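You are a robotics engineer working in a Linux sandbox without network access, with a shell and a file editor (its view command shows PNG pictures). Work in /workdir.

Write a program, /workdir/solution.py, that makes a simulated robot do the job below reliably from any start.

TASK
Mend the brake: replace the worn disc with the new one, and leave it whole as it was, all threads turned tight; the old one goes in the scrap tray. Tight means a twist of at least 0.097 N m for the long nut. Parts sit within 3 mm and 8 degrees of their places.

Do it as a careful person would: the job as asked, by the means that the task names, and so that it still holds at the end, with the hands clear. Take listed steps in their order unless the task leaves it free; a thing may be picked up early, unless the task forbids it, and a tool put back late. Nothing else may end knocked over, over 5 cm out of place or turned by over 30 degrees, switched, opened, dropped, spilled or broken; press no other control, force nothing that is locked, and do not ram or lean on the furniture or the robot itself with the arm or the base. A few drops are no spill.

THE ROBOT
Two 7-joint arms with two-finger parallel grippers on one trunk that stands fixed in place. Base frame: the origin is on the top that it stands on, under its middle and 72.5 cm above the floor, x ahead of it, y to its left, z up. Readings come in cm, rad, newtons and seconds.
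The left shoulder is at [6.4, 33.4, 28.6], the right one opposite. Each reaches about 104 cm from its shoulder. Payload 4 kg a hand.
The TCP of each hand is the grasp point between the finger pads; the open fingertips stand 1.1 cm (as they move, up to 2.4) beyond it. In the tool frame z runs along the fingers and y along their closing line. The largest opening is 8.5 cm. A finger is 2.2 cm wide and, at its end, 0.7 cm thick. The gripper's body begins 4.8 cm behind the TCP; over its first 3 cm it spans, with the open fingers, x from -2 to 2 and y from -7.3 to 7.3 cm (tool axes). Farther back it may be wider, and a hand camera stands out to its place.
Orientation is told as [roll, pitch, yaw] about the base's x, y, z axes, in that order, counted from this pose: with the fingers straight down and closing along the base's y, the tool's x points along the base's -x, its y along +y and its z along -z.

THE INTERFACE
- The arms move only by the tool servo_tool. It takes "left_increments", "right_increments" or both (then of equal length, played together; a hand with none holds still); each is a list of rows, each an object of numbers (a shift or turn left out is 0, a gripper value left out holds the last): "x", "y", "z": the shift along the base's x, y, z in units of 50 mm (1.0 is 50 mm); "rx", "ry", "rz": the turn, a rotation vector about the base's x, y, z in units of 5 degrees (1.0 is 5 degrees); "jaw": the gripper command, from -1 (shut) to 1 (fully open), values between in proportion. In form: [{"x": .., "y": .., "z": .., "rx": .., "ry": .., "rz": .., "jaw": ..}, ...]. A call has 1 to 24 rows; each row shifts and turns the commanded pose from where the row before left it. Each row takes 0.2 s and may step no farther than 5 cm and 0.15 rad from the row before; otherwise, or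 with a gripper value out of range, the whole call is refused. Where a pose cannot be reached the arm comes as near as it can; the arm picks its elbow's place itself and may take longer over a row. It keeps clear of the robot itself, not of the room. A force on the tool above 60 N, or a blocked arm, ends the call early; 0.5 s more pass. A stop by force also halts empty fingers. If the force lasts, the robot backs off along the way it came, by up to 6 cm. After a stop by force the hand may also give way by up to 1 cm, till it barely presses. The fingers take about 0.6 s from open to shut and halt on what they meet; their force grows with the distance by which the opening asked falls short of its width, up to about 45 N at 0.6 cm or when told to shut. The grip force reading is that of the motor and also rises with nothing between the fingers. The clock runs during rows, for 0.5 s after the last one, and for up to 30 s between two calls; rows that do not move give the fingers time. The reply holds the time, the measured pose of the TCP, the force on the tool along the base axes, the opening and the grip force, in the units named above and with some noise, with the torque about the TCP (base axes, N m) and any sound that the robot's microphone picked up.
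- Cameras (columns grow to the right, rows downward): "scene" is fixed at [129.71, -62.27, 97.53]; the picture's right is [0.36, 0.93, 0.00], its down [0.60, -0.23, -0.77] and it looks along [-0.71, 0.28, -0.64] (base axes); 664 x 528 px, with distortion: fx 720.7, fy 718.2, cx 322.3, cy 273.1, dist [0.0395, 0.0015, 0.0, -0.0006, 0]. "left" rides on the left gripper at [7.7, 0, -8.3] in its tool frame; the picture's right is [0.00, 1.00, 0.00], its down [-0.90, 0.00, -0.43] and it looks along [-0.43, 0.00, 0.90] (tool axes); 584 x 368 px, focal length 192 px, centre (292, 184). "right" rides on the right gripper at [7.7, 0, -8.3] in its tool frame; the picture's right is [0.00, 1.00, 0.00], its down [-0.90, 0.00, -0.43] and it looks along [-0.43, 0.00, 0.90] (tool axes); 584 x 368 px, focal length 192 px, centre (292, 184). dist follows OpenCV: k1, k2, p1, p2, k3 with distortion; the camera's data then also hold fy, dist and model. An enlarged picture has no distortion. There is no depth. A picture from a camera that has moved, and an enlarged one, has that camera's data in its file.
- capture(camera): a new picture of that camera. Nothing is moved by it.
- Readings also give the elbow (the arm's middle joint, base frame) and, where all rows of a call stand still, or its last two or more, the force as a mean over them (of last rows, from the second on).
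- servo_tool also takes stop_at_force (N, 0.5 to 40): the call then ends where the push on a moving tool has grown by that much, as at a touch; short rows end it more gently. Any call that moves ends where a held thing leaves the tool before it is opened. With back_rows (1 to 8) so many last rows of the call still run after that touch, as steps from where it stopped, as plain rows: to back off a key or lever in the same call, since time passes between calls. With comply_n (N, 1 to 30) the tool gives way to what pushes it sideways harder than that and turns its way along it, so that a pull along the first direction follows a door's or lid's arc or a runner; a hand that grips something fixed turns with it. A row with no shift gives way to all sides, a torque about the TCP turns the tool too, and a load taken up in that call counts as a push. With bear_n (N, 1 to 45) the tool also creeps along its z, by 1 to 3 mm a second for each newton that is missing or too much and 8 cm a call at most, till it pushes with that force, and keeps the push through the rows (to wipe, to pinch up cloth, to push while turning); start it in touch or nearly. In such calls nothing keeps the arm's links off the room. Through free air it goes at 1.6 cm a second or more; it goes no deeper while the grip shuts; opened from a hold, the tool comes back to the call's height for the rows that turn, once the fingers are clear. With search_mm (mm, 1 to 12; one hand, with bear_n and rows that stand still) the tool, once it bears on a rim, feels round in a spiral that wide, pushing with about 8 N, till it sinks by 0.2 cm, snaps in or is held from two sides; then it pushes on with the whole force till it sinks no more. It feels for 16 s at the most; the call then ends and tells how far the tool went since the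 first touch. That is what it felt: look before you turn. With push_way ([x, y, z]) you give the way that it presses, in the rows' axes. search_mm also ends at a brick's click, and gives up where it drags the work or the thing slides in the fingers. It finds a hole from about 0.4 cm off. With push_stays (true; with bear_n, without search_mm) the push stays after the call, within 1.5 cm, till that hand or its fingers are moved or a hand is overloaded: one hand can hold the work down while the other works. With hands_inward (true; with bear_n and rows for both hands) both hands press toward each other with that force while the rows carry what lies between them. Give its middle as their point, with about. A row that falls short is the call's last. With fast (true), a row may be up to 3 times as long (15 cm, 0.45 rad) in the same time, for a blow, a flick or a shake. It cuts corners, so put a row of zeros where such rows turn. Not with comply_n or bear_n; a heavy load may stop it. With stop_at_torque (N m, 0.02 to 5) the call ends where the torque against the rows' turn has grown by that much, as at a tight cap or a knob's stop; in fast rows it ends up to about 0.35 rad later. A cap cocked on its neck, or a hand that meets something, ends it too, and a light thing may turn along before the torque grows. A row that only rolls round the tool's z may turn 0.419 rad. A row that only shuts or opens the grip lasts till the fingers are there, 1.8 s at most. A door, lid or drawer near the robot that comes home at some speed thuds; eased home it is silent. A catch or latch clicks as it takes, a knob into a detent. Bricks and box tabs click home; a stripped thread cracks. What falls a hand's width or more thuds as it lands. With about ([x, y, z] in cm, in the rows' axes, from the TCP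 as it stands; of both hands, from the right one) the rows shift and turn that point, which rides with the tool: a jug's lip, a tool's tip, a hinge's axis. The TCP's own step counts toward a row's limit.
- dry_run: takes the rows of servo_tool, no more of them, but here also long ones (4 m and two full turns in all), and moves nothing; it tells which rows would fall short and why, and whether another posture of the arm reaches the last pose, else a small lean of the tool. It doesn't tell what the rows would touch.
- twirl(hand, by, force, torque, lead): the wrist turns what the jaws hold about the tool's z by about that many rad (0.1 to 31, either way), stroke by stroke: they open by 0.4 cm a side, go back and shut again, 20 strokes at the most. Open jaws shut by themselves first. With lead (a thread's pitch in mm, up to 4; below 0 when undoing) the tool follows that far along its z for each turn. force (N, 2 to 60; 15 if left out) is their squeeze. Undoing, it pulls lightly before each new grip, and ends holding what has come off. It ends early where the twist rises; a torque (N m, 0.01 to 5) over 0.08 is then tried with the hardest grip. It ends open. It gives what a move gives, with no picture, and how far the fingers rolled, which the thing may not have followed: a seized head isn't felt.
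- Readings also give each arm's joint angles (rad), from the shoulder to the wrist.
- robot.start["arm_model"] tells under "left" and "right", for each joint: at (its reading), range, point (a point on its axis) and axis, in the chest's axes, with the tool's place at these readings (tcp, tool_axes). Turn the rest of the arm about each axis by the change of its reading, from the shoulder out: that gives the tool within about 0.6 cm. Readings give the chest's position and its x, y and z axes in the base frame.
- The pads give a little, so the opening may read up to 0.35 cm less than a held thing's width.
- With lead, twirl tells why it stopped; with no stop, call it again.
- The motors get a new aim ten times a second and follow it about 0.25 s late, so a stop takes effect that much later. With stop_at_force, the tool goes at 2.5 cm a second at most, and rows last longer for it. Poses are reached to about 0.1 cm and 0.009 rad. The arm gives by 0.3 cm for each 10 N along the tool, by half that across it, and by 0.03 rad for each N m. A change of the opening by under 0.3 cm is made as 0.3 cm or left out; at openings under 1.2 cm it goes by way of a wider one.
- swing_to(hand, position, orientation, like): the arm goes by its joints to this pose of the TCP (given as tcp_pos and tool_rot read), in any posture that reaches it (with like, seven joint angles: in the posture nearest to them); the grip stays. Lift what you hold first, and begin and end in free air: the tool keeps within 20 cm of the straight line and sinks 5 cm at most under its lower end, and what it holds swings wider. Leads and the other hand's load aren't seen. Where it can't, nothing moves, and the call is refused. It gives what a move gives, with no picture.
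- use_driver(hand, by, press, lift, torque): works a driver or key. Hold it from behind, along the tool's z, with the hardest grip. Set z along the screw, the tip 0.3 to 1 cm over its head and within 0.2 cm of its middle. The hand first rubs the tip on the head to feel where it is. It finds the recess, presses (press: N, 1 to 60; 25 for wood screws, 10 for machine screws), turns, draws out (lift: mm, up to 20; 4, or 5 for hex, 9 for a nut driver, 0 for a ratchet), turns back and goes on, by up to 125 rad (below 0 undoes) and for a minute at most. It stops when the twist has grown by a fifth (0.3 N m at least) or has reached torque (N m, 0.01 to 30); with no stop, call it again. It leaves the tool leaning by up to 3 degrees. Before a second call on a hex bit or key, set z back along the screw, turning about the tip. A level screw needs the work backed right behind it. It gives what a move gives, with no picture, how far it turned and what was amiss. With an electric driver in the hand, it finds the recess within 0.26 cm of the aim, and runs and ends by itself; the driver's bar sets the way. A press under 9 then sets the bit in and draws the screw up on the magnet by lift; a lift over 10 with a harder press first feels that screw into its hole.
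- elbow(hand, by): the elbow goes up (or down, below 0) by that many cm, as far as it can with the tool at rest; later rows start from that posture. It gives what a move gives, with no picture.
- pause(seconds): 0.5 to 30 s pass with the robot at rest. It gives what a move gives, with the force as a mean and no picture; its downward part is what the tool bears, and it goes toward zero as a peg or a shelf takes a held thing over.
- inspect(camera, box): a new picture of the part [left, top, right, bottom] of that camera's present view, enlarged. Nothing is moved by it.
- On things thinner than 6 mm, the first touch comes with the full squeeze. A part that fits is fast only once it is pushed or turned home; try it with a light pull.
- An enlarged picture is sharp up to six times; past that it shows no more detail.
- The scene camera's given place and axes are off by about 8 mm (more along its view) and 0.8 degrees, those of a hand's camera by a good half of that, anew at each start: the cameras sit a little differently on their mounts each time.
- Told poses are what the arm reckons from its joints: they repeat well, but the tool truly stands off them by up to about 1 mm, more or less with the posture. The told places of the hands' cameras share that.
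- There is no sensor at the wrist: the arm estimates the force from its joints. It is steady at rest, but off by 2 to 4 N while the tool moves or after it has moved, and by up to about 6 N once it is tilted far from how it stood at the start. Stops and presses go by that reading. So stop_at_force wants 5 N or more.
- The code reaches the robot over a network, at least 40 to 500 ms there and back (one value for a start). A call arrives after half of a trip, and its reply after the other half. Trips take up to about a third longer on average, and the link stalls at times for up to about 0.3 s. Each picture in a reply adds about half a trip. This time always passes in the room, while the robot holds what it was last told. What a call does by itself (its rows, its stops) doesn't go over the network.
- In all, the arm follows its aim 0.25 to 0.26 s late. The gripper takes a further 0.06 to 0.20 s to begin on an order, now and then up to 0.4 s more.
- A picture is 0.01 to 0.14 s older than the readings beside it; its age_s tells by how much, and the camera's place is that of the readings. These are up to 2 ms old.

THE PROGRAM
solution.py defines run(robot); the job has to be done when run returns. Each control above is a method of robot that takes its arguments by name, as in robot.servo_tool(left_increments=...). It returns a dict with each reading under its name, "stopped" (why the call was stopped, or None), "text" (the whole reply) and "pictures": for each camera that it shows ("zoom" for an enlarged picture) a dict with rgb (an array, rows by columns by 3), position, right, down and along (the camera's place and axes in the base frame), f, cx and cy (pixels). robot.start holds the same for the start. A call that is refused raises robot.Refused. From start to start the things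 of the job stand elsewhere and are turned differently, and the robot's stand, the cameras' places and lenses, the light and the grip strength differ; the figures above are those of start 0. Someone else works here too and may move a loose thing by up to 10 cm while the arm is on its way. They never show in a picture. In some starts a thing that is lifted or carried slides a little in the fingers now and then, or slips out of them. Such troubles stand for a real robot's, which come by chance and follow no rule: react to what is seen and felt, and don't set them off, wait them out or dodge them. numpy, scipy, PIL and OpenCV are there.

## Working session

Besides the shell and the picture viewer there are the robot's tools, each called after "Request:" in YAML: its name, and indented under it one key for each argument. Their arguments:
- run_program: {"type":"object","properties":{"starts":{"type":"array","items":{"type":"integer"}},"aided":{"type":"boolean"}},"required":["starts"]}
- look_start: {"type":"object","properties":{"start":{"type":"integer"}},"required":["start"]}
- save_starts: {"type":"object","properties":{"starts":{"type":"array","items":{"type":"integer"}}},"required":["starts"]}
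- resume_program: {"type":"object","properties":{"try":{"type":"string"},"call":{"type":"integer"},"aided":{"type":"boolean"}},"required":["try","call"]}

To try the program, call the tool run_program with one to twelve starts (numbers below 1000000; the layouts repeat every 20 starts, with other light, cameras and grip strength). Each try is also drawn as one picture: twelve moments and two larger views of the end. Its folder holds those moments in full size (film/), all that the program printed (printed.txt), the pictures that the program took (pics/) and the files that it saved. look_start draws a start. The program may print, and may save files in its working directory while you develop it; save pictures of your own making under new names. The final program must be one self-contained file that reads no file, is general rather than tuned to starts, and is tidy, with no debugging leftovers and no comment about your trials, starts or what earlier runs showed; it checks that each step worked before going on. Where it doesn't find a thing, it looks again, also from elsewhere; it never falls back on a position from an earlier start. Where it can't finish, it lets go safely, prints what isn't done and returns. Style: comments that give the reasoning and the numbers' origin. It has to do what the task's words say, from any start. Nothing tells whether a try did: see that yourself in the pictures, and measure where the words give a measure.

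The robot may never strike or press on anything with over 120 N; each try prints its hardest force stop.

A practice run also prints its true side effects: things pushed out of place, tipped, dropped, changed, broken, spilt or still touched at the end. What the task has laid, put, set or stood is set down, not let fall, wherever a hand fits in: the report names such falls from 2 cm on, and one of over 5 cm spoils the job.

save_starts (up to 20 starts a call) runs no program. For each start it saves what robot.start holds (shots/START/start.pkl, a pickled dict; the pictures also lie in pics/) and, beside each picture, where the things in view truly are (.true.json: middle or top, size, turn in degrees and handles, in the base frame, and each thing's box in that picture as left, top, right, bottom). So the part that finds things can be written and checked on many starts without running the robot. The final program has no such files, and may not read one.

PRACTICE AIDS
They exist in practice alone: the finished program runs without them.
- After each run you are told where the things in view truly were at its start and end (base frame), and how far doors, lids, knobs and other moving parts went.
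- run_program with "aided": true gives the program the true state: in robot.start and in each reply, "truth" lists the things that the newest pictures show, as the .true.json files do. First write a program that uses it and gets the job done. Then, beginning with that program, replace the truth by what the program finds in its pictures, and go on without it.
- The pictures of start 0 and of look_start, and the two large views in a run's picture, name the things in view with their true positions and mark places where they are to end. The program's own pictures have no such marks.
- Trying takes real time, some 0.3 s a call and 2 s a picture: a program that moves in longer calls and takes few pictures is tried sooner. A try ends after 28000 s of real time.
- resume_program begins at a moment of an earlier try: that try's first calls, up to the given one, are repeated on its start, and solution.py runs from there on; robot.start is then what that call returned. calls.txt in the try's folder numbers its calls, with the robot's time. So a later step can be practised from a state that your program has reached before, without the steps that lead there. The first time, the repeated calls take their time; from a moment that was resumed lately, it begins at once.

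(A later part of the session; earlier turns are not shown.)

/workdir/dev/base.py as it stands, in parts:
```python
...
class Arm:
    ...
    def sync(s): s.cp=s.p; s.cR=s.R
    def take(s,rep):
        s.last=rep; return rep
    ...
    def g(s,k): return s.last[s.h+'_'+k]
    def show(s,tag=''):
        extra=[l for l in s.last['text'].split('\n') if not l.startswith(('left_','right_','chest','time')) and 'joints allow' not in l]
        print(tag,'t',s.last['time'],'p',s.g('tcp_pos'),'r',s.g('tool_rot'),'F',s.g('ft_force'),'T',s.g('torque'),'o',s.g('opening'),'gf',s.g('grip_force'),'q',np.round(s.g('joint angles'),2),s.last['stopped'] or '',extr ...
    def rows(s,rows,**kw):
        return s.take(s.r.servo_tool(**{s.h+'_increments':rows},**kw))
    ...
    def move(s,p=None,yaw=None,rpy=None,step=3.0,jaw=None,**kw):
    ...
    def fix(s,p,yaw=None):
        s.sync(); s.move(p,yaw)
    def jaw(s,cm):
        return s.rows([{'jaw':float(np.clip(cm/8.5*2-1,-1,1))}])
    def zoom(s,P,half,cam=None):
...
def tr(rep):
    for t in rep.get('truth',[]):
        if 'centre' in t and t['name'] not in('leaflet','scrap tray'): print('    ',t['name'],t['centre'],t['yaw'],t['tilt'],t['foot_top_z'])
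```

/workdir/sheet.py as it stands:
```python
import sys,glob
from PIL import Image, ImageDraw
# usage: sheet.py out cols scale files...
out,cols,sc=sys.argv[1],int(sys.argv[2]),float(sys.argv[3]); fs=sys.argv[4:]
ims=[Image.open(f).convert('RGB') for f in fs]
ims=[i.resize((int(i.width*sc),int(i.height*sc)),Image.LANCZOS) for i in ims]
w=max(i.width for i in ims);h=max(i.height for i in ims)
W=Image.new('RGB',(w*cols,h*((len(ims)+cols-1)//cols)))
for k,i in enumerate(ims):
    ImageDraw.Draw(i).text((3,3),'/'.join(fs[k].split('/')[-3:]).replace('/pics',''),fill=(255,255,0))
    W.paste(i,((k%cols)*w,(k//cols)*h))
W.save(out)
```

```bash
cd /workdir; ls -l --time-style=full-iso runs/005*/ runs/004*/ | head -20; tail -12 runs/005*/calls.txt;  python3 sheet.py pics/a.png 3 1 runs/005_start8/pics/*_zoom.png
```

```text
runs/004_start8/:
total 816
drwxr-xr-x 2 agent agent   4096 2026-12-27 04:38:16.286423168 +0000 film
-rw-r--r-- 1 agent agent 812743 1970-01-01 00:00:00.000000000 +0000 film.png
drwxr-xr-x 2 agent agent   4096 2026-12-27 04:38:12.592090068 +0000 pics
-rw-r--r-- 1 agent agent    891 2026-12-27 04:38:12.998751183 +0000 printed.txt
-rw-r--r-- 1 agent agent   4326 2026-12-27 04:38:12.294139165 +0000 solution.py

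runs/005_start8/:
total 1308
-rw-r--r-- 1 agent agent     787 1970-01-01 00:00:00.000000000 +0000 calls.txt
drwxr-xr-x 2 agent agent    4096 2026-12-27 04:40:45.214428611 +0000 film
-rw-r--r-- 1 agent agent 1310291 1970-01-01 00:00:00.000000000 +0000 film.png
drwxr-xr-x 2 agent agent    4096 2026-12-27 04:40:33.509491918 +0000 pics
-rw-r--r-- 1 agent agent    6144 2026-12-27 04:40:31.790428121 +0000 printed.txt
-rw-r--r-- 1 agent agent    4406 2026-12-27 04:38:38.872991541 +0000 solution.py
29 39.4 s inspect
30 113.9 s twirl
31 114.1 s capture
32 114.3 s inspect
33 180.9 s twirl
34 181.1 s capture
35 181.3 s inspect
36 230.7 s twirl
37 230.9 s capture
38 231.1 s inspect
39 231.4 s capture
40 231.7 s inspect
```

View /workdir/pics/a.png

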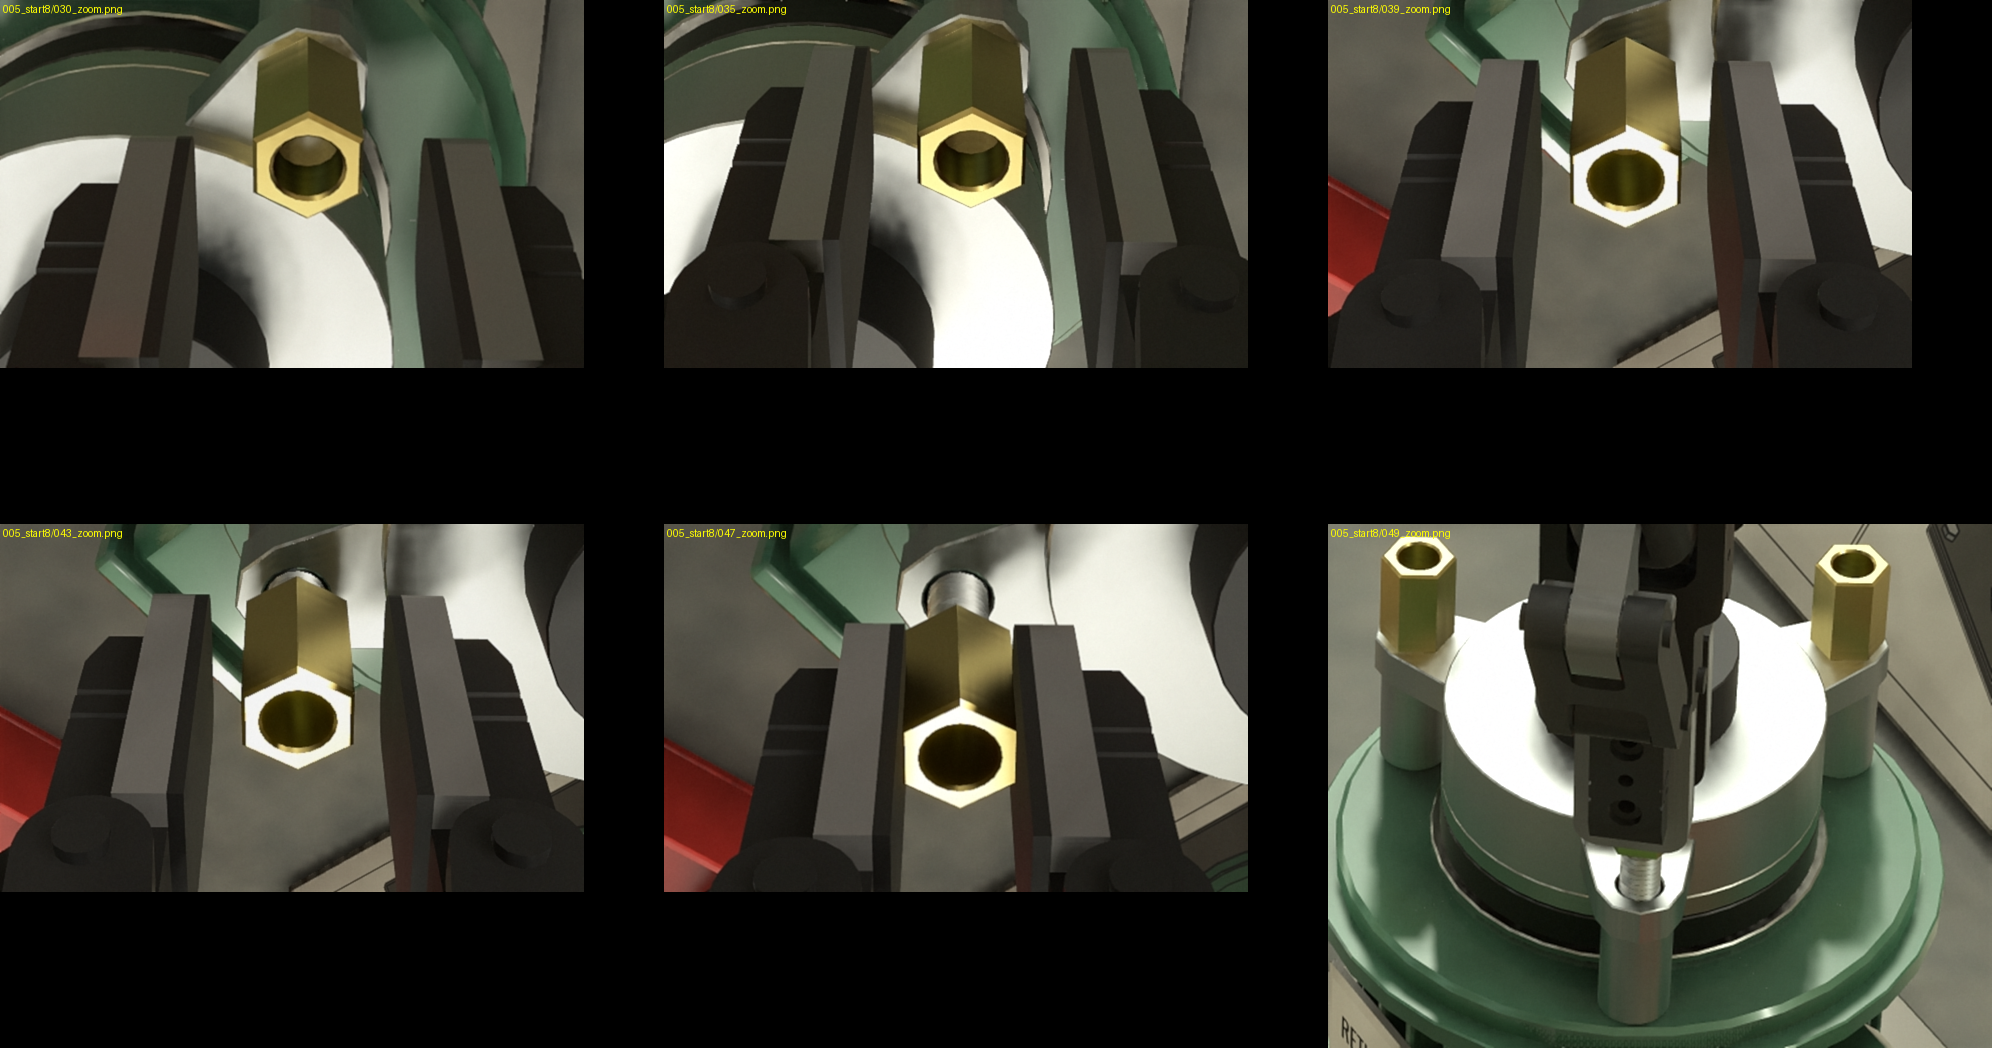

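```bash
cd /workdir; cat > dev/e3.py <<'E'
def run(robot):
    a=Arm(robot,'right')
    c=np.array([45,-18,0.]);n=c+[4.33,-2.5,0]
    a.show('start')
    a.move(n+[0,0,19.5],yaw=0.857,step=1); a.show('up')
    tr(a.zoom(n+[0,0,15.4],2.5))
    a.fix(n+[0,0,19.0],0.857); a.show('fix')
    a.move(n+[0,0,16.0],stop_at_force=6,step=0.2); a.show('touch')
    tr(a.zoom(n+[0,0,15.4],2))
    for i in range(6):
        a.take(robot.twirl(hand='right',by=20 if i else 3,lead=1.25,torque=0.2)); a.show('twirl')
        tr(a.zoom(n+[0,0,15.4],2))
        if a.last['stopped']: break
    a.zoom(n+[0,0,15.4],5,'scene')
    a.sync(); a.move(a.p+[0,0,5])
E
cat dev/base.py dev/e3.py > solution.py; cat > lastrun.sh <<'E'
#!/bin/bash
d=$(ls -d runs/* | tail -1); echo $d; cut -c1-${1:-400} $d/printed.txt
E
chmod +x lastrun.sh
```

```text
(no output)
```

Request:
resume_program:
  try: "005_start8"
  call: 36
  aided: true

```text
start 8: the program ran to its end; ended at 407 s after 22 calls; force stops 0; side effects: none; picture: runs/006_start8/film.png
truly, at the start (base frame, cm): new disc middle [22.0, -29.5, 1.1], turned 73.0 degrees; brake hood middle [45.0, -18.0, 14.0], turned 0.0 degrees; scrap tray top [72.0, -16.4, 0.4], turned 12.0 degrees; leaflet middle [41.6, 4.9, 13.3], turned -3.0 degrees
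truly, at the end (base frame, cm): new disc middle [22.0, -29.5, 1.1], turned 73.0 degrees; brake magnet middle [45.0, -17.0, 13.3], turned 0.0 degrees; long nut middle [45.0, -13.0, 14.4], turned 0.0 degrees; long nut middle [40.7, -20.5, 14.4], turned 0.0 degrees; long nut middle [49.3, -20.5, 14.3], turned 29.0 degrees; brake hood middle [60.0, -32.0, 4.3], turned 0.0 degrees; worn disc middle [45.0, -18.0, 11.6], turned 0.0 degrees; scrap tray top [72.0, -16.4, 0.4], turned 12.0 degrees; leaflet middle [41.6, 4.9, 13.3], turned -3.0 degrees; scrap tray middle [72.0, -16.4, 1.8], turned 12.0 degrees
6.1]
     brake hood [60.0, -32.0, 4.3] 0.0 0 [0.0, 8.6]
     worn disc [45.0, -18.0, 11.6] 0.0 0 [10.5, 12.6]
twirl t 245.2 p [49.36, -20.46, 17.28] r [0.002, -0.003, -2.142] F [0.0, 1.6, -0.4] T [-0.29, 0.01, -0.17] o 2.13 gf 0.0 q [ 0.    0.52 -0.41  1.68  0.24  1.    0.5 ]  ['fingers rolled: 3.002', 'strokes: 2']
     new disc [22.0, -29.5, 1.1] 73.0 0 [0.0, 2.1]
     brake magnet [45.0, -17.0, 13.3] 0.0 0 [11.4, 15.3]
     long nut [45.0, -13.0, 14.4] 0.0 0 [13.4, 15.4]
     long nut [40.7, -20.5, 14.4] 0.0 0 [13.4, 15.4]
     long nut [49.3, -20.5, 15.0] -122.0 0 [14.0, 16.0]
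     brake hood [60.0, -32.0, 4.3] 0.0 0 [0.0, 8.6]
     worn disc [45.0, -18.0, 11.6] 0.0 0 [10.5, 12.6]
twirl t 309.4 p [49.34, -20.54, 16.88] r [0.002, 0.0, -0.22] F [0.3, 0.3, 0.0] T [-0.02, 0.09, -0.04] o 2.13 gf 0.1 q [ 0.93  0.65  1.04  1.73 -0.62  1.13 -3.06]  ['fingers rolled: 16.93', 'strokes: 6']
     new disc [22.0, -29.5, 1.1] 73.0 0 [0.0, 2.1]
     brake magnet [45.0, -17.0, 13.3] 0.0 0 [11.4, 15.3]
     long nut [45.0, -13.0, 14.4] 0.0 0 [13.4, 15.4]
     long nut [40.7, -20.5, 14.4] 0.0 0 [13.4, 15.4]
     long nut [49.3, -20.5, 14.7] -12.0 0 [13.7, 15.7]
     brake hood [60.0, -32.0, 4.3] 0.0 0 [0.0, 8.6]
     worn disc [45.0, -18.0, 11.6] 0.0 0 [10.5, 12.6]
twirl t 379.7 p [49.29, -20.5, 16.55] r [-0.004, -0.005, -0.232] F [-1.0, 2.3, -1.4] T [-0.36, -0.22, -0.06] o 2.13 gf 0.1 q [ 0.94  0.66  1.06  1.74 -0.63  1.12 -3.06]  ['fingers rolled: 15.708', 'strokes: 6']
     new disc [22.0, -29.5, 1.1] 73.0 0 [0.0, 2.1]
     brake magnet [45.0, -17.0, 13.3] 0.0 0 [11.4, 15.3]
     long nut [45.0, -13.0, 14.4] 0.0 0 [13.4, 15.4]
     long nut [40.7, -20.5, 14.4] 0.0 0 [13.4, 15.4]
     long nut [49.3, -20.5, 14.4] 167.0 0 [13.4, 15.4]
     brake hood [60.0, -32.0, 4.3] 0.0 0 [0.0, 8.6]
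     worn disc [45.0, -18.0, 11.6] 0.0 0 [10.5, 12.6]
twirl t 404.6 p [49.3, -20.48, 16.54] r [0.002, 0.005, 1.579] F [0.0, 2.2, -1.1] T [-0.4, -0.03, -0.09] o 2.13 gf 0.1 q [ 0.64  0.52  0.53  1.72 -0.3   0.99 -1.56] the twist at the wrist rose to the torque asked for ['fingers rolled: 2.094', 'strokes: 3', 'stopped: the twist at the wrist rose to the torque asked for']
     new disc [22.0, -29.5, 1.1] 73.0 0 [0.0, 2.1]
     brake magnet [45.0, -17.0, 13.3] 0.0 0 [11.4, 15.3]
     long nut [40.7, -20.5, 14.4] 0.0 0 [13.4, 15.4]
     long nut [49.3, -20.5, 14.3] 29.0 0 [13.3, 15.3]
     brake hood [60.0, -32.0, 4.3] 0.0 0 [0.0, 8.6]
     worn disc [45.0, -18.0, 11.6] 0.0 0 [10.5, 12.6]
```

```bash
cd /workdir; ./lastrun.sh | grep -v -e disc -e hood -e magnet -e '14.4] 0.0'
```

```text
runs/006_start8
start t 230.7 p [49.3, -20.59, 17.8] r [0.007, -0.019, 0.857] F [-1.1, -1.0, -0.9] T [0.09, -0.19, -0.14] o 1.31 gf 38.8 q [-0.44  0.81 -1.25  1.68  0.8   1.24  3.01] it has come off its thread and is still held ['fingers rolled: -9.425', 'strokes: 4', 'stopped: it has come off its thread and is still held']
up t 231.8 p [49.38, -20.48, 19.57] r [0.003, -0.003, 0.857] F [0.1, -0.3, -2.4] T [0.09, -0.02, -0.12] o 1.31 gf 38.9 q [-0.44  0.84 -1.32  1.63  0.83  1.34  2.98]  
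     long nut [49.4, -20.4, 17.3] 50.0 1 [16.3, 18.3]
fix t 233.2 p [49.23, -20.48, 18.98] r [0.003, -0.002, 0.857] F [0.2, -0.4, -1.2] T [-0.02, 0.12, -0.1] o 1.31 gf 38.8 q [-0.44  0.85 -1.32  1.65  0.84  1.33  2.97]  
touch t 236.0 p [49.28, -20.53, 17.34] r [-0.005, 0.006, 0.857] F [0.2, 1.4, 0.5] T [-0.2, -0.02, -0.04] o 1.31 gf 38.6 q [-0.42  0.86 -1.29  1.67  0.87  1.3   2.95] stopped in row 11 (right hand): the force on the tool changed by as much as was asked; the commanded pose now lies on the row's line, as far along as the tool got ["stopped in row 11 (right hand): the force on the tool changed by as m
     long nut [49.3, -20.5, 15.1] 50.0 0 [14.1, 16.1]
twirl t 245.2 p [49.36, -20.46, 17.28] r [0.002, -0.003, -2.142] F [0.0, 1.6, -0.4] T [-0.29, 0.01, -0.17] o 2.13 gf 0.0 q [ 0.    0.52 -0.41  1.68  0.24  1.    0.5 ]  ['fingers rolled: 3.002', 'strokes: 2']
     long nut [49.3, -20.5, 15.0] -122.0 0 [14.0, 16.0]
twirl t 309.4 p [49.34, -20.54, 16.88] r [0.002, 0.0, -0.22] F [0.3, 0.3, 0.0] T [-0.02, 0.09, -0.04] o 2.13 gf 0.1 q [ 0.93  0.65  1.04  1.73 -0.62  1.13 -3.06]  ['fingers rolled: 16.93', 'strokes: 6']
     long nut [49.3, -20.5, 14.7] -12.0 0 [13.7, 15.7]
twirl t 379.7 p [49.29, -20.5, 16.55] r [-0.004, -0.005, -0.232] F [-1.0, 2.3, -1.4] T [-0.36, -0.22, -0.06] o 2.13 gf 0.1 q [ 0.94  0.66  1.06  1.74 -0.63  1.12 -3.06]  ['fingers rolled: 15.708', 'strokes: 6']
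     long nut [49.3, -20.5, 14.4] 167.0 0 [13.4, 15.4]
twirl t 404.6 p [49.3, -20.48, 16.54] r [0.002, 0.005, 1.579] F [0.0, 2.2, -1.1] T [-0.4, -0.03, -0.09] o 2.13 gf 0.1 q [ 0.64  0.52  0.53  1.72 -0.3   0.99 -1.56] the twist at the wrist rose to the torque asked for ['fingers rolled: 2.094', 'strokes: 3', 'stopped: the twist at the wrist rose to the torque asked for']
     long nut [49.3, -20.5, 14.3] 29.0 0 [13.3, 15.3]
```

```bash
cd /workdir; tail -8 runs/006*/calls.txt; cat > dev/e4.py <<'E'
def nut(rep,n):
    for t in rep.get('truth',[]):
        if t['name']=='long nut' and np.hypot(*(np.array(t['centre'])-n)[:2])<1.5: return t['centre'],t['yaw'],t['tilt']
def run(robot):
    a=Arm(robot,'right')
    c=np.array([45,-18,0.]);n=c+[4.33,-2.5,0]
    def T(tag):
        v=[]
        for i in range(6):
            a.take(robot.pause(seconds=0.5)); v.append(a.g('torque')[2])
        print(tag,'yaw %.1f'%np.degrees(a.g('tool_rot')[2]),'Tz %.3f +- %.3f'%(np.mean(v),np.std(v)),a.g('opening'),a.g('grip_force'),nut(a.last,n))
    T('open')
    a.rows([{'rz':-1}]);T('free -5')
    a.rows([{'rz':2}]);T('free +5')
    a.rows([{'rz':-1}]);T('free 0')
    a.jaw(0);T('shut')
    for i in range(14):
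        a.rows([{'rz':-0.6}]); 
        if 'heard' in a.last['text']: a.show()
        T('step')
    robot.capture(camera='right');T('pic')
    for i in range(20):
        a.rows([{'rz':0.6}]); T('back')
E
cat dev/base.py dev/e4.py > solution.py
```

```text
51 379.9 s capture
52 380.1 s inspect
53 404.6 s twirl
54 404.8 s capture
55 405.1 s inspect
56 405.4 s capture
57 405.6 s inspect
58 406.9 s servo_tool
```

Request:
resume_program:
  try: "006_start8"
  call: 57
  aided: true

```text
start 8: the program ran to its end; ended at 722 s after 279 calls; force stops 0; side effects: bk nut2 is still touched; picture: runs/007_start8/film.png
truly, at the start (base frame, cm): new disc middle [22.0, -29.5, 1.1], turned 73.0 degrees; brake hood middle [45.0, -18.0, 14.0], turned 0.0 degrees; scrap tray top [72.0, -16.4, 0.4], turned 12.0 degrees; leaflet middle [41.6, 4.9, 13.3], turned -3.0 degrees
truly, at the end (base frame, cm): new disc middle [22.0, -29.5, 1.1], turned 73.0 degrees; brake magnet middle [45.0, -17.0, 13.3], turned 0.0 degrees; long nut middle [45.0, -13.0, 14.4], turned 0.0 degrees; long nut middle [40.7, -20.5, 14.4], turned 0.0 degrees; long nut middle [49.3, -20.5, 14.4], turned 47.0 degrees; brake hood middle [60.0, -32.0, 4.3], turned 0.0 degrees; worn disc middle [45.0, -18.0, 11.6], turned 0.0 degrees; scrap tray top [72.0, -16.4, 0.4], turned 12.0 degrees; leaflet middle [41.6, 4.9, 13.3], turned -3.0 degrees; scrap tray middle [72.0, -16.4, 1.8], turned 12.0 degrees
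 yaw 84.7 Tz 0.080 +- 0.052 1.31 38.6 ([49.3, -20.5, 14.3], 26.0, 0)
step yaw 81.6 Tz 0.115 +- 0.056 1.31 38.7 ([49.3, -20.5, 14.3], 24.0, 0)
step yaw 78.9 Tz 0.085 +- 0.055 1.31 39.0 ([49.3, -20.5, 14.3], 21.0, 0)
step yaw 75.9 Tz 0.033 +- 0.047 1.37 38.9 ([49.3, -20.5, 14.3], 20.0, 0)
step yaw 72.6 Tz 0.053 +- 0.053 1.37 39.2 ([49.3, -20.5, 14.3], 19.0, 0)
step yaw 69.8 Tz 0.142 +- 0.049 1.41 39.1 ([49.3, -20.5, 14.3], 18.0, 0)
step yaw 66.6 Tz 0.040 +- 0.043 1.41 38.2 ([49.3, -20.5, 14.3], 17.0, 0)
step yaw 63.7 Tz 0.048 +- 0.044 1.44 38.9 ([49.3, -20.5, 14.3], 17.0, 0)
step yaw 60.6 Tz 0.142 +- 0.047 1.44 38.6 ([49.3, -20.5, 14.3], 16.0, 0)
step yaw 57.4 Tz 0.007 +- 0.073 1.48 38.6 ([49.3, -20.5, 14.3], 16.0, 0)
step yaw 54.5 Tz 0.037 +- 0.063 1.48 39.1 ([49.3, -20.5, 14.3], 16.0, 0)
step yaw 51.5 Tz -0.038 +- 0.089 1.48 38.8 ([49.3, -20.5, 14.3], 16.0, 0)
step yaw 48.4 Tz -0.113 +- 0.078 1.48 38.4 ([49.3, -20.5, 14.3], 16.0, 0)
pic yaw 48.4 Tz -0.170 +- 0.058 1.48 39.0 ([49.3, -20.5, 14.3], 16.0, 0)
back yaw 51.5 Tz 0.000 +- 0.058 1.48 39.4 ([49.3, -20.5, 14.3], 16.0, 0)
back yaw 54.3 Tz -0.023 +- 0.061 1.48 38.9 ([49.3, -20.5, 14.3], 16.0, 0)
back yaw 57.6 Tz -0.007 +- 0.041 1.48 39.0 ([49.3, -20.5, 14.3], 16.0, 0)
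back yaw 60.6 Tz -0.065 +- 0.060 1.44 39.3 ([49.3, -20.5, 14.3], 16.0, 0)
back yaw 63.6 Tz -0.130 +- 0.043 1.44 39.4 ([49.3, -20.5, 14.3], 16.0, 0)
back yaw 66.4 Tz 0.002 +- 0.060 1.41 38.3 ([49.3, -20.5, 14.3], 15.0, 0)
back yaw 69.6 Tz 0.058 +- 0.047 1.37 38.6 ([49.3, -20.5, 14.3], 15.0, 0)
back yaw 72.7 Tz -0.050 +- 0.048 1.31 39.2 ([49.3, -20.5, 14.3], 14.0, 0)
back yaw 75.1 Tz -0.183 +- 0.063 1.31 38.8 ([49.3, -20.5, 14.3], 14.0, 0)
back yaw 78.3 Tz -0.217 +- 0.016 1.31 38.6 ([49.3, -20.5, 14.3], 16.0, 0)
back yaw 81.1 Tz -0.390 +- 0.022 1.31 39.0 ([49.3, -20.5, 14.3], 18.0, 0)
back yaw 84.3 Tz -0.197 +- 0.031 1.31 38.6 ([49.3, -20.5, 14.3], 21.0, 0)
back yaw 87.2 Tz -0.275 +- 0.032 1.31 38.9 ([49.3, -20.5, 14.3], 25.0, 0)
back yaw 90.2 Tz -0.162 +- 0.041 1.31 38.7 ([49.3, -20.5, 14.3], 28.0, 0)
back yaw 93.2 Tz -0.178 +- 0.049 1.31 38.5 ([49.3, -20.5, 14.3], 31.0, 0)
back yaw 96.2 Tz -0.135 +- 0.027 1.31 38.6 ([49.3, -20.5, 14.3], 35.0, 0)
back yaw 99.1 Tz -0.103 +- 0.024 1.31 38.8 ([49.3, -20.5, 14.4], 38.0, 0)
back yaw 102.3 Tz -0.205 +- 0.010 1.31 38.5 ([49.3, -20.5, 14.4], 41.0, 0)
back yaw 105.2 Tz -0.088 +- 0.007 1.31 38.7 ([49.3, -20.5, 14.4], 44.0, 0)
back yaw 108.1 Tz -0.162 +- 0.012 1.31 38.4 ([49.3, -20.5, 14.4], 47.0, 0)
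```

```bash
cd /workdir; ./lastrun.sh | head -20
```

```text
runs/007_start8
open yaw 90.5 Tz -0.098 +- 0.004 2.13 0.0 ([49.3, -20.5, 14.3], 29.0, 0)
free -5 yaw 85.4 Tz -0.225 +- 0.008 2.13 0.2 ([49.3, -20.5, 14.3], 29.0, 0)
free +5 yaw 95.2 Tz -0.240 +- 0.006 2.13 0.1 ([49.3, -20.5, 14.3], 29.0, 0)
free 0 yaw 90.4 Tz 0.007 +- 0.009 2.13 0.1 ([49.3, -20.5, 14.3], 29.0, 0)
shut yaw 90.3 Tz -0.032 +- 0.038 1.31 38.8 ([49.3, -20.5, 14.3], 29.0, 0)
step yaw 87.6 Tz -0.017 +- 0.030 1.31 38.6 ([49.3, -20.5, 14.3], 28.0, 0)
step yaw 84.7 Tz 0.080 +- 0.052 1.31 38.6 ([49.3, -20.5, 14.3], 26.0, 0)
step yaw 81.6 Tz 0.115 +- 0.056 1.31 38.7 ([49.3, -20.5, 14.3], 24.0, 0)
step yaw 78.9 Tz 0.085 +- 0.055 1.31 39.0 ([49.3, -20.5, 14.3], 21.0, 0)
step yaw 75.9 Tz 0.033 +- 0.047 1.37 38.9 ([49.3, -20.5, 14.3], 20.0, 0)
step yaw 72.6 Tz 0.053 +- 0.053 1.37 39.2 ([49.3, -20.5, 14.3], 19.0, 0)
step yaw 69.8 Tz 0.142 +- 0.049 1.41 39.1 ([49.3, -20.5, 14.3], 18.0, 0)
step yaw 66.6 Tz 0.040 +- 0.043 1.41 38.2 ([49.3, -20.5, 14.3], 17.0, 0)
step yaw 63.7 Tz 0.048 +- 0.044 1.44 38.9 ([49.3, -20.5, 14.3], 17.0, 0)
step yaw 60.6 Tz 0.142 +- 0.047 1.44 38.6 ([49.3, -20.5, 14.3], 16.0, 0)
step yaw 57.4 Tz 0.007 +- 0.073 1.48 38.6 ([49.3, -20.5, 14.3], 16.0, 0)
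step yaw 54.5 Tz 0.037 +- 0.063 1.48 39.1 ([49.3, -20.5, 14.3], 16.0, 0)
step yaw 51.5 Tz -0.038 +- 0.089 1.48 38.8 ([49.3, -20.5, 14.3], 16.0, 0)
step yaw 48.4 Tz -0.113 +- 0.078 1.48 38.4 ([49.3, -20.5, 14.3], 16.0, 0)
```

```bash
cd /workdir; grep -c heard runs/007*/printed.txt; python3 - <<'E'
s=open('dev/base.py').read()
s=s.replace("and 'joints allow' not in l]","and 'joints allow' not in l and not l.startswith('stopped')]").replace("s.last['stopped'] or '',extra","(s.last['stopped'] or '')[:70],extra")
s+='''
def jw(cm): return float(np.clip(cm/8.5*2-1,-1,1))
def roll(ang):
    n=int(np.ceil(abs(ang)/0.41)); return [{'rz':float(np.degrees(ang)/n/5)}]*n
def nut(rep,n):
    for t in rep.get('truth',[]):
        if t['name']=='long nut' and np.hypot(*(np.array(t['centre'])-n)[:2])<1.5: return t['centre'],t['yaw'],t['tilt']
'''
open('dev/base.py','w').write(s)
E
cat > dev/e5.py <<'E'
def run(robot):
    a=Arm(robot,'right')
    c=np.array([45,-18,0.]); Y=np.pi
    S=np.radians(300)
    for k,ang in enumerate((330,210,90)):
        n=c+5*np.array([np.cos(np.radians(ang)),np.sin(np.radians(ang)),0])
        a.move(n+[0,0,22],jaw=2.4); a.move(yaw=np.radians(120)); a.move(yaw=np.radians(60))
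        a.fix(n+[0,0,22],np.radians(60))
        a.move(n+[0,0,16.6]); a.show('at nut'); robot.capture(camera='right')
        for i in range(8):
            a.rows([{'jaw':-1},{'z':0.02}]+roll(S))
            if k==0: a.show('turned'); print(nut(a.last,n))
            if i==7: a.rows([{'jaw':jw(2.3)}]+roll(-S/5*2)); break
            a.rows([{'jaw':jw(2.3)}]+roll(-S))
            if k==0 and i<2: a.show('back')
        a.rows([{'jaw':-1}]); a.show('hold')
        a.sync(); a.move(n+[0,0,19.5],yaw=Y,step=0.3,stop_at_force=10); a.show('lift'); print(nut(a.last,n))
        q=np.array([36+k*5,-33,0])
        a.move(n+[0,0,22]); a.move(q+[0,0,22]); a.move(q+[0,0,4.5]); a.move(q+[0,0,2.5],stop_at_force=5,step=0.2); a.show('set')
        a.jaw(2.5); a.move(q+[0,0,22]); robot.capture(camera='right'); print(nut(a.last,q))
    a.move(c+[0,0,22],jaw=6); tr(a.zoom(c+[0,0,14],6)); a.zoom(c+[0,0,13],5,'scene')
    a.move(c+[0,0,16.4]); a.show('at magnet'); a.jaw(0); a.show('grip')
    a.move(c+[0,0,22],step=0.6); a.show('lift');  a.zoom(c+[0,0,15],6,'scene')
    q=np.array([29,-14,0])
    a.move(c+[0,0,24]); a.move(q+[0,0,24]); a.move(q+[0,0,6.5]); a.move(q+[0,0,4],stop_at_force=5,step=0.2); a.show('set')
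    a.jaw(6); a.move(q+[0,0,10]); a.zoom(q+[0,0,2],6); a.move(q+[0,0,24])
    a.move(c+[0,0,22]); tr(a.zoom(c+[0,0,12],6)); a.zoom(c+[0,0,12],5,'scene')
E
cat dev/base.py dev/e5.py > solution.py; sed -n 18,26p runs/005*/calls.txt
```

```text
0
18 29.1 s servo_tool
19 30.8 s servo_tool
20 32.0 s servo_tool
21 33.7 s servo_tool
22 35.6 s servo_tool
23 36.7 s servo_tool
24 36.8 s capture
25 37.1 s inspect
26 38.1 s servo_tool
```

Request:
resume_program:
  try: "005_start8"
  call: 21
  aided: true

```text
start 8: the program ran to its end; ended at 370 s after 117 calls; force stops 0; side effects: none; picture: runs/008_start8/film.png
truly, at the start (base frame, cm): new disc middle [22.0, -29.5, 1.1], turned 73.0 degrees; brake hood middle [45.0, -18.0, 14.0], turned 0.0 degrees; scrap tray top [72.0, -16.4, 0.4], turned 12.0 degrees; leaflet middle [41.6, 4.9, 13.3], turned -3.0 degrees
truly, at the end (base frame, cm): new disc middle [22.0, -29.5, 1.1], turned 73.0 degrees; brake magnet middle [29.0, -12.9, 2.0], turned 0.0 degrees; long nut middle [46.0, -33.0, 1.0], turned -179.0 degrees; long nut middle [41.2, -33.0, 1.0], turned -180.0 degrees; long nut middle [36.0, -33.0, 1.0], turned 180.0 degrees; brake hood middle [60.0, -32.0, 4.3], turned 0.0 degrees; worn disc middle [45.0, -18.0, 11.6], turned 0.0 degrees; scrap tray top [72.0, -16.4, 0.4], turned 12.0 degrees; leaflet middle [41.6, 4.9, 13.3], turned -3.0 degrees; scrap tray middle [72.0, -16.4, 1.8], turned 12.0 degrees
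4] F [-2.1, 2.1, -0.2] T [-0.34, -0.31, 0.0] o 1.27 gf 38.8 q [ 0.06  0.59  0.09  2.17 -0.12  0.38  0.13] stopped in row 8 (right hand): the force on the tool changed by as muc 
([41.2, -33.0, 1.0], -180.0, 0)
at nut t 250.5 p [45.0, -13.03, 16.6] r [0.002, 0.0, 1.049] F [-0.9, 1.7, -1.3] T [-0.18, -0.21, -0.07] o 2.53 gf 0.0 q [ 0.78  0.48  0.45  1.76 -0.25  0.96 -2.33]  
hold t 332.9 p [45.02, -13.0, 17.42] r [-0.005, 0.0, -2.091] F [-1.1, 2.3, -1.2] T [-0.31, -0.16, -0.15] o 1.31 gf 39.2 q [ 0.51  0.45  0.06  1.74 -0.04  0.96  0.61]  
lift t 335.2 p [45.05, -13.02, 19.51] r [0.0, -0.002, -3.14] F [-0.7, 0.4, -2.1] T [-0.02, -0.15, -0.15] o 1.31 gf 38.5 q [ 0.68  0.42  0.3   1.71 -0.14  1.03 -0.33]  
([45.0, -13.0, 17.2], -179.0, 0)
set t 342.3 p [46.03, -33.01, 3.33] r [0.007, 0.002, -3.137] F [-0.8, -1.0, -0.4] T [0.11, -0.14, -0.08] o 1.31 gf 38.8 q [ 0.19  0.65  0.26  2.02 -0.32  0.5   0.31] stopped in row 8 (right hand): the force on the tool changed by as muc 
([46.0, -33.0, 1.0], -179.0, 0)
     new disc [22.0, -29.5, 1.1] 73.0 0 [0.0, 2.1]
     brake magnet [45.0, -17.0, 13.3] 0.0 0 [11.4, 15.3]
     long nut [46.0, -33.0, 1.0] -179.0 0 [0.0, 2.0]
     long nut [41.2, -33.0, 1.0] -180.0 0 [0.0, 2.0]
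     long nut [36.0, -33.0, 1.0] 180.0 0 [0.0, 2.0]
     brake hood [60.0, -32.0, 4.3] 0.0 0 [0.0, 8.6]
     worn disc [45.0, -18.0, 11.6] 0.0 0 [10.5, 12.6]
at magnet t 349.9 p [44.97, -18.07, 16.43] r [0.005, 0.0, -3.14] F [-1.1, -0.2, -1.3] T [-0.09, -0.13, -0.16] o 6.04 gf 0.0 q [ 0.59  0.43  0.3   1.83 -0.15  0.91 -0.21]  
grip t 351.9 p [44.96, -18.03, 16.41] r [0.005, 0.002, -3.138] F [-0.4, 0.3, -0.7] T [0.0, -0.25, -0.13] o 4.01 gf 38.6 q [ 0.59  0.43  0.3   1.83 -0.15  0.91 -0.22]  
lift t 354.5 p [44.92, -18.04, 22.07] r [0.005, 0.002, -3.138] F [0.8, 2.6, -7.8] T [-0.4, 0.1, -0.12] o 4.01 gf 39.0 q [ 0.6   0.35  0.31  1.74 -0.11  1.08 -0.25]  
set t 362.4 p [28.94, -13.94, 5.08] r [0.004, -0.002, -3.138] F [-0.1, 2.3, -7.1] T [-0.45, 0.01, -0.07] o 4.01 gf 38.8 q [ 0.79  0.49  0.13  2.33 -0.18  0.34 -0.5 ] stopped in row 10 (right hand): the force on the tool changed by as mu 
     new disc [22.0, -29.5, 1.1] 73.0 0 [0.0, 2.1]
     brake magnet [29.0, -12.9, 2.0] 0.0 0 [0.0, 3.9]
     long nut [46.0, -33.0, 1.0] -179.0 0 [0.0, 2.0]
     long nut [41.2, -33.0, 1.0] -180.0 0 [0.0, 2.0]
     long nut [36.0, -33.0, 1.0] 180.0 0 [0.0, 2.0]
     brake hood [60.0, -32.0, 4.3] 0.0 0 [0.0, 8.6]
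     worn disc [45.0, -18.0, 11.6] 0.0 0 [10.5, 12.6]
```

```bash
cd /workdir; ./lastrun.sh 260| head -42; d=$(ls -d runs/* | tail -1); python3 sheet.py pics/a.png 3 1 $d/pics/*_zoom.png
```

```text
runs/008_start8
at nut t 42.1 p [49.36, -20.52, 16.6] r [0.0, -0.002, 1.051] F [-2.2, 1.3, 0.0] T [-0.21, -0.34, -0.05] o 2.39 gf 0.1 q [ 0.59  0.5   0.46  1.72 -0.26  0.98 -2.12]  
turned t 48.0 p [49.31, -20.52, 16.65] r [0.002, 0.002, 0.002] F [-1.8, 0.8, -1.2] T [-0.1, -0.21, -0.02] o 1.31 gf 39.1 q [-0.45  0.97 -1.43  1.68  0.98  1.39  2.01]  
([49.3, -20.5, 14.5], -61.0, 0)
back t 53.3 p [49.3, -20.4, 16.68] r [0.0, 0.002, 1.04] F [-1.3, 1.1, -1.8] T [-0.28, -0.24, -0.04] o 2.32 gf 0.1 q [ 1.08  0.98  1.55  1.74 -0.98  1.46 -1.48]  
turned t 58.5 p [49.3, -20.51, 16.78] r [0.002, 0.0, 0.003] F [-2.4, 3.5, -3.1] T [-0.54, -0.26, -0.08] o 1.27 gf 38.4 q [-0.45  1.   -1.46  1.68  1.    1.41  1.99]  
([49.3, -20.5, 14.6], -120.0, 0)
back t 63.6 p [49.33, -20.43, 16.79] r [0.0, 0.0, 1.046] F [-1.4, 0.9, -1.0] T [-0.1, -0.22, -0.04] o 2.32 gf 0.0 q [ 1.06  0.89  1.44  1.74 -0.9   1.37 -1.54]  
turned t 68.9 p [49.38, -20.52, 16.86] r [0.003, 0.0, 0.002] F [-2.7, 3.8, -2.3] T [-0.45, -0.23, -0.15] o 1.31 gf 38.3 q [-0.45  1.02 -1.49  1.68  1.02  1.44  1.98]  
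([49.3, -20.5, 14.7], -179.0, 0)
turned t 79.2 p [49.31, -20.5, 16.94] r [0.002, -0.003, 0.004] F [-1.4, 2.1, -2.6] T [0.05, 0.07, -0.07] o 1.31 gf 38.3 q [-0.45  1.02 -1.5   1.68  1.03  1.45  1.97]  
([49.3, -20.5, 14.8], 119.0, 0)
turned t 89.8 p [49.3, -20.49, 17.04] r [0.002, -0.002, 0.007] F [-2.8, 3.7, -0.7] T [-0.3, -0.07, -0.06] o 1.27 gf 38.8 q [-0.45  1.02 -1.5   1.68  1.03  1.45  1.97]  
([49.3, -20.5, 14.9], 60.0, 0)
turned t 100.2 p [49.37, -20.5, 17.19] r [0.002, -0.002, 0.004] F [-1.8, 3.7, -2.9] T [-0.42, -0.28, -0.06] o 1.31 gf 38.9 q [-0.45  0.96 -1.42  1.68  0.97  1.39  2.02]  
([49.3, -20.5, 15.0], 1.0, 0)
turned t 110.8 p [49.33, -20.51, 17.25] r [0.004, 0.0, 0.002] F [-2.5, 1.6, -3.7] T [-0.17, -0.15, -0.12] o 1.31 gf 39.1 q [-0.45  1.02 -1.51  1.67  1.03  1.46  1.97]  
([49.3, -20.5, 15.1], -61.0, 0)
turned t 121.6 p [49.38, -20.52, 17.38] r [0.0, 0.002, -0.002] F [0.1, 1.1, -1.1] T [-0.13, 0.15, 0.01] o 1.27 gf 38.7 q [-0.45  1.02 -1.51  1.67  1.03  1.47  1.97]  
([49.4, -20.5, 15.2], -120.0, 0)
hold t 125.3 p [49.37, -20.5, 17.36] r [-0.002, 0.003, -2.094] F [0.2, 2.3, -0.6] T [-0.44, 0.03, -0.13] o 1.27 gf 38.9 q [ 0.25  0.48 -0.04  1.7   0.02  0.97  0.75]  
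lift t 127.6 p [49.34, -20.47, 19.54] r [0.002, 0.003, -3.138] F [-1.2, 0.0, -2.2] T [-0.05, -0.18, -0.09] o 1.27 gf 38.6 q [ 0.42  0.44  0.21  1.67 -0.1   1.03 -0.18]  
([49.3, -20.5, 17.3], 180.0, 0)
set t 134.8 p [36.07, -33.04, 3.28] r [0.003, -0.002, 3.14] F [-0.7, 2.9, -0.6] T [-0.35, -0.13, -0.08] o 1.27 gf 38.3 q [ 0.1   0.55  0.13  2.33 -0.24  0.28  0.24] stopped in row 8 (right hand): the force on the tool changed by as muc 
([36.0, -33.0, 1.0], 180.0, 0)
at nut t 146.6 p [40.58, -20.55, 16.58] r [0.002, 0.002, 1.044] F [-0.6, 1.7, -1.5] T [-0.2, -0.16, -0.09] o 2.53 gf 0.1 q [ 0.73  0.34  0.5   1.99 -0.21  0.86 -2.21]  
hold t 227.2 p [40.58, -20.51, 17.4] r [0.002, 0.004, -2.1] F [0.7, 1.8, -1.1] T [-0.24, 0.09, -0.09] o 1.27 gf 39.2 q [ 0.23  0.31 -0.14  1.96  0.06  0.86  0.64]  
lift t 229.5 p [40.68, -20.56, 19.52] r [0.003, 0.002, -3.135] F [-1.3, 0.2, -1.9] T [0.01, -0.16, -0.12] o 1.27 gf 39.0 q [ 0.39  0.28  0.06  1.93 -0.02  0.94 -0.32]  
([40.7, -20.6, 17.2], -180.0, 0)
set t 237.0 p [41.12, -32.97, 3.32] r [0.002, 0.0, -3.14] F [-2.1, 2.1, -0.2] T [-0.34, -0.31, 0.0] o 1.27 gf 38.8 q [ 0.06  0.59  0.09  2.17 -0.12  0.38  0.13] stopped in row 8 (right hand): the force on the tool changed by as muc 
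([41.2, -33.0, 1.0], -180.0, 0)
at nut t 250.5 p [45.0, -13.03, 16.6] r [0.002, 0.0, 1.049] F [-0.9, 1.7, -1.3] T [-0.18, -0.21, -0.07] o 2.53 gf 0.0 q [ 0.78  0.48  0.45  1.76 -0.25  0.96 -2.33]  
hold t 332.9 p [45.02, -13.0, 17.42] r [-0.005, 0.0, -2.091] F [-1.1, 2.3, -1.2] T [-0.31, -0.16, -0.15] o 1.31 gf 39.2 q [ 0.51  0.45  0.06  1.74 -0.04  0.96  0.61]  
lift t 335.2 p [45.05, -13.02, 19.51] r [0.0, -0.002, -3.14] F [-0.7, 0.4, -2.1] T [-0.02, -0.15, -0.15] o 1.31 gf 38.5 q [ 0.68  0.42  0.3   1.71 -0.14  1.03 -0.33]  
([45.0, -13.0, 17.2], -179.0, 0)
set t 342.3 p [46.03, -33.01, 3.33] r [0.007, 0.002, -3.137] F [-0.8, -1.0, -0.4] T [0.11, -0.14, -0.08] o 1.31 gf 38.8 q [ 0.19  0.65  0.26  2.02 -0.32  0.5   0.31] stopped in row 8 (right hand): the force on the tool changed by as muc 
([46.0, -33.0, 1.0], -179.0, 0)
     new disc [22.0, -29.5, 1.1] 73.0 0 [0.0, 2.1]
     brake magnet [45.0, -17.0, 13.3] 0.0 0 [11.4, 15.3]
     long nut [46.0, -33.0, 1.0] -179.0 0 [0.0, 2.0]
     long nut [41.2, -33.0, 1.0] -180.0 0 [0.0, 2.0]
     long nut [36.0, -33.0, 1.0] 180.0 0 [0.0, 2.0]
```

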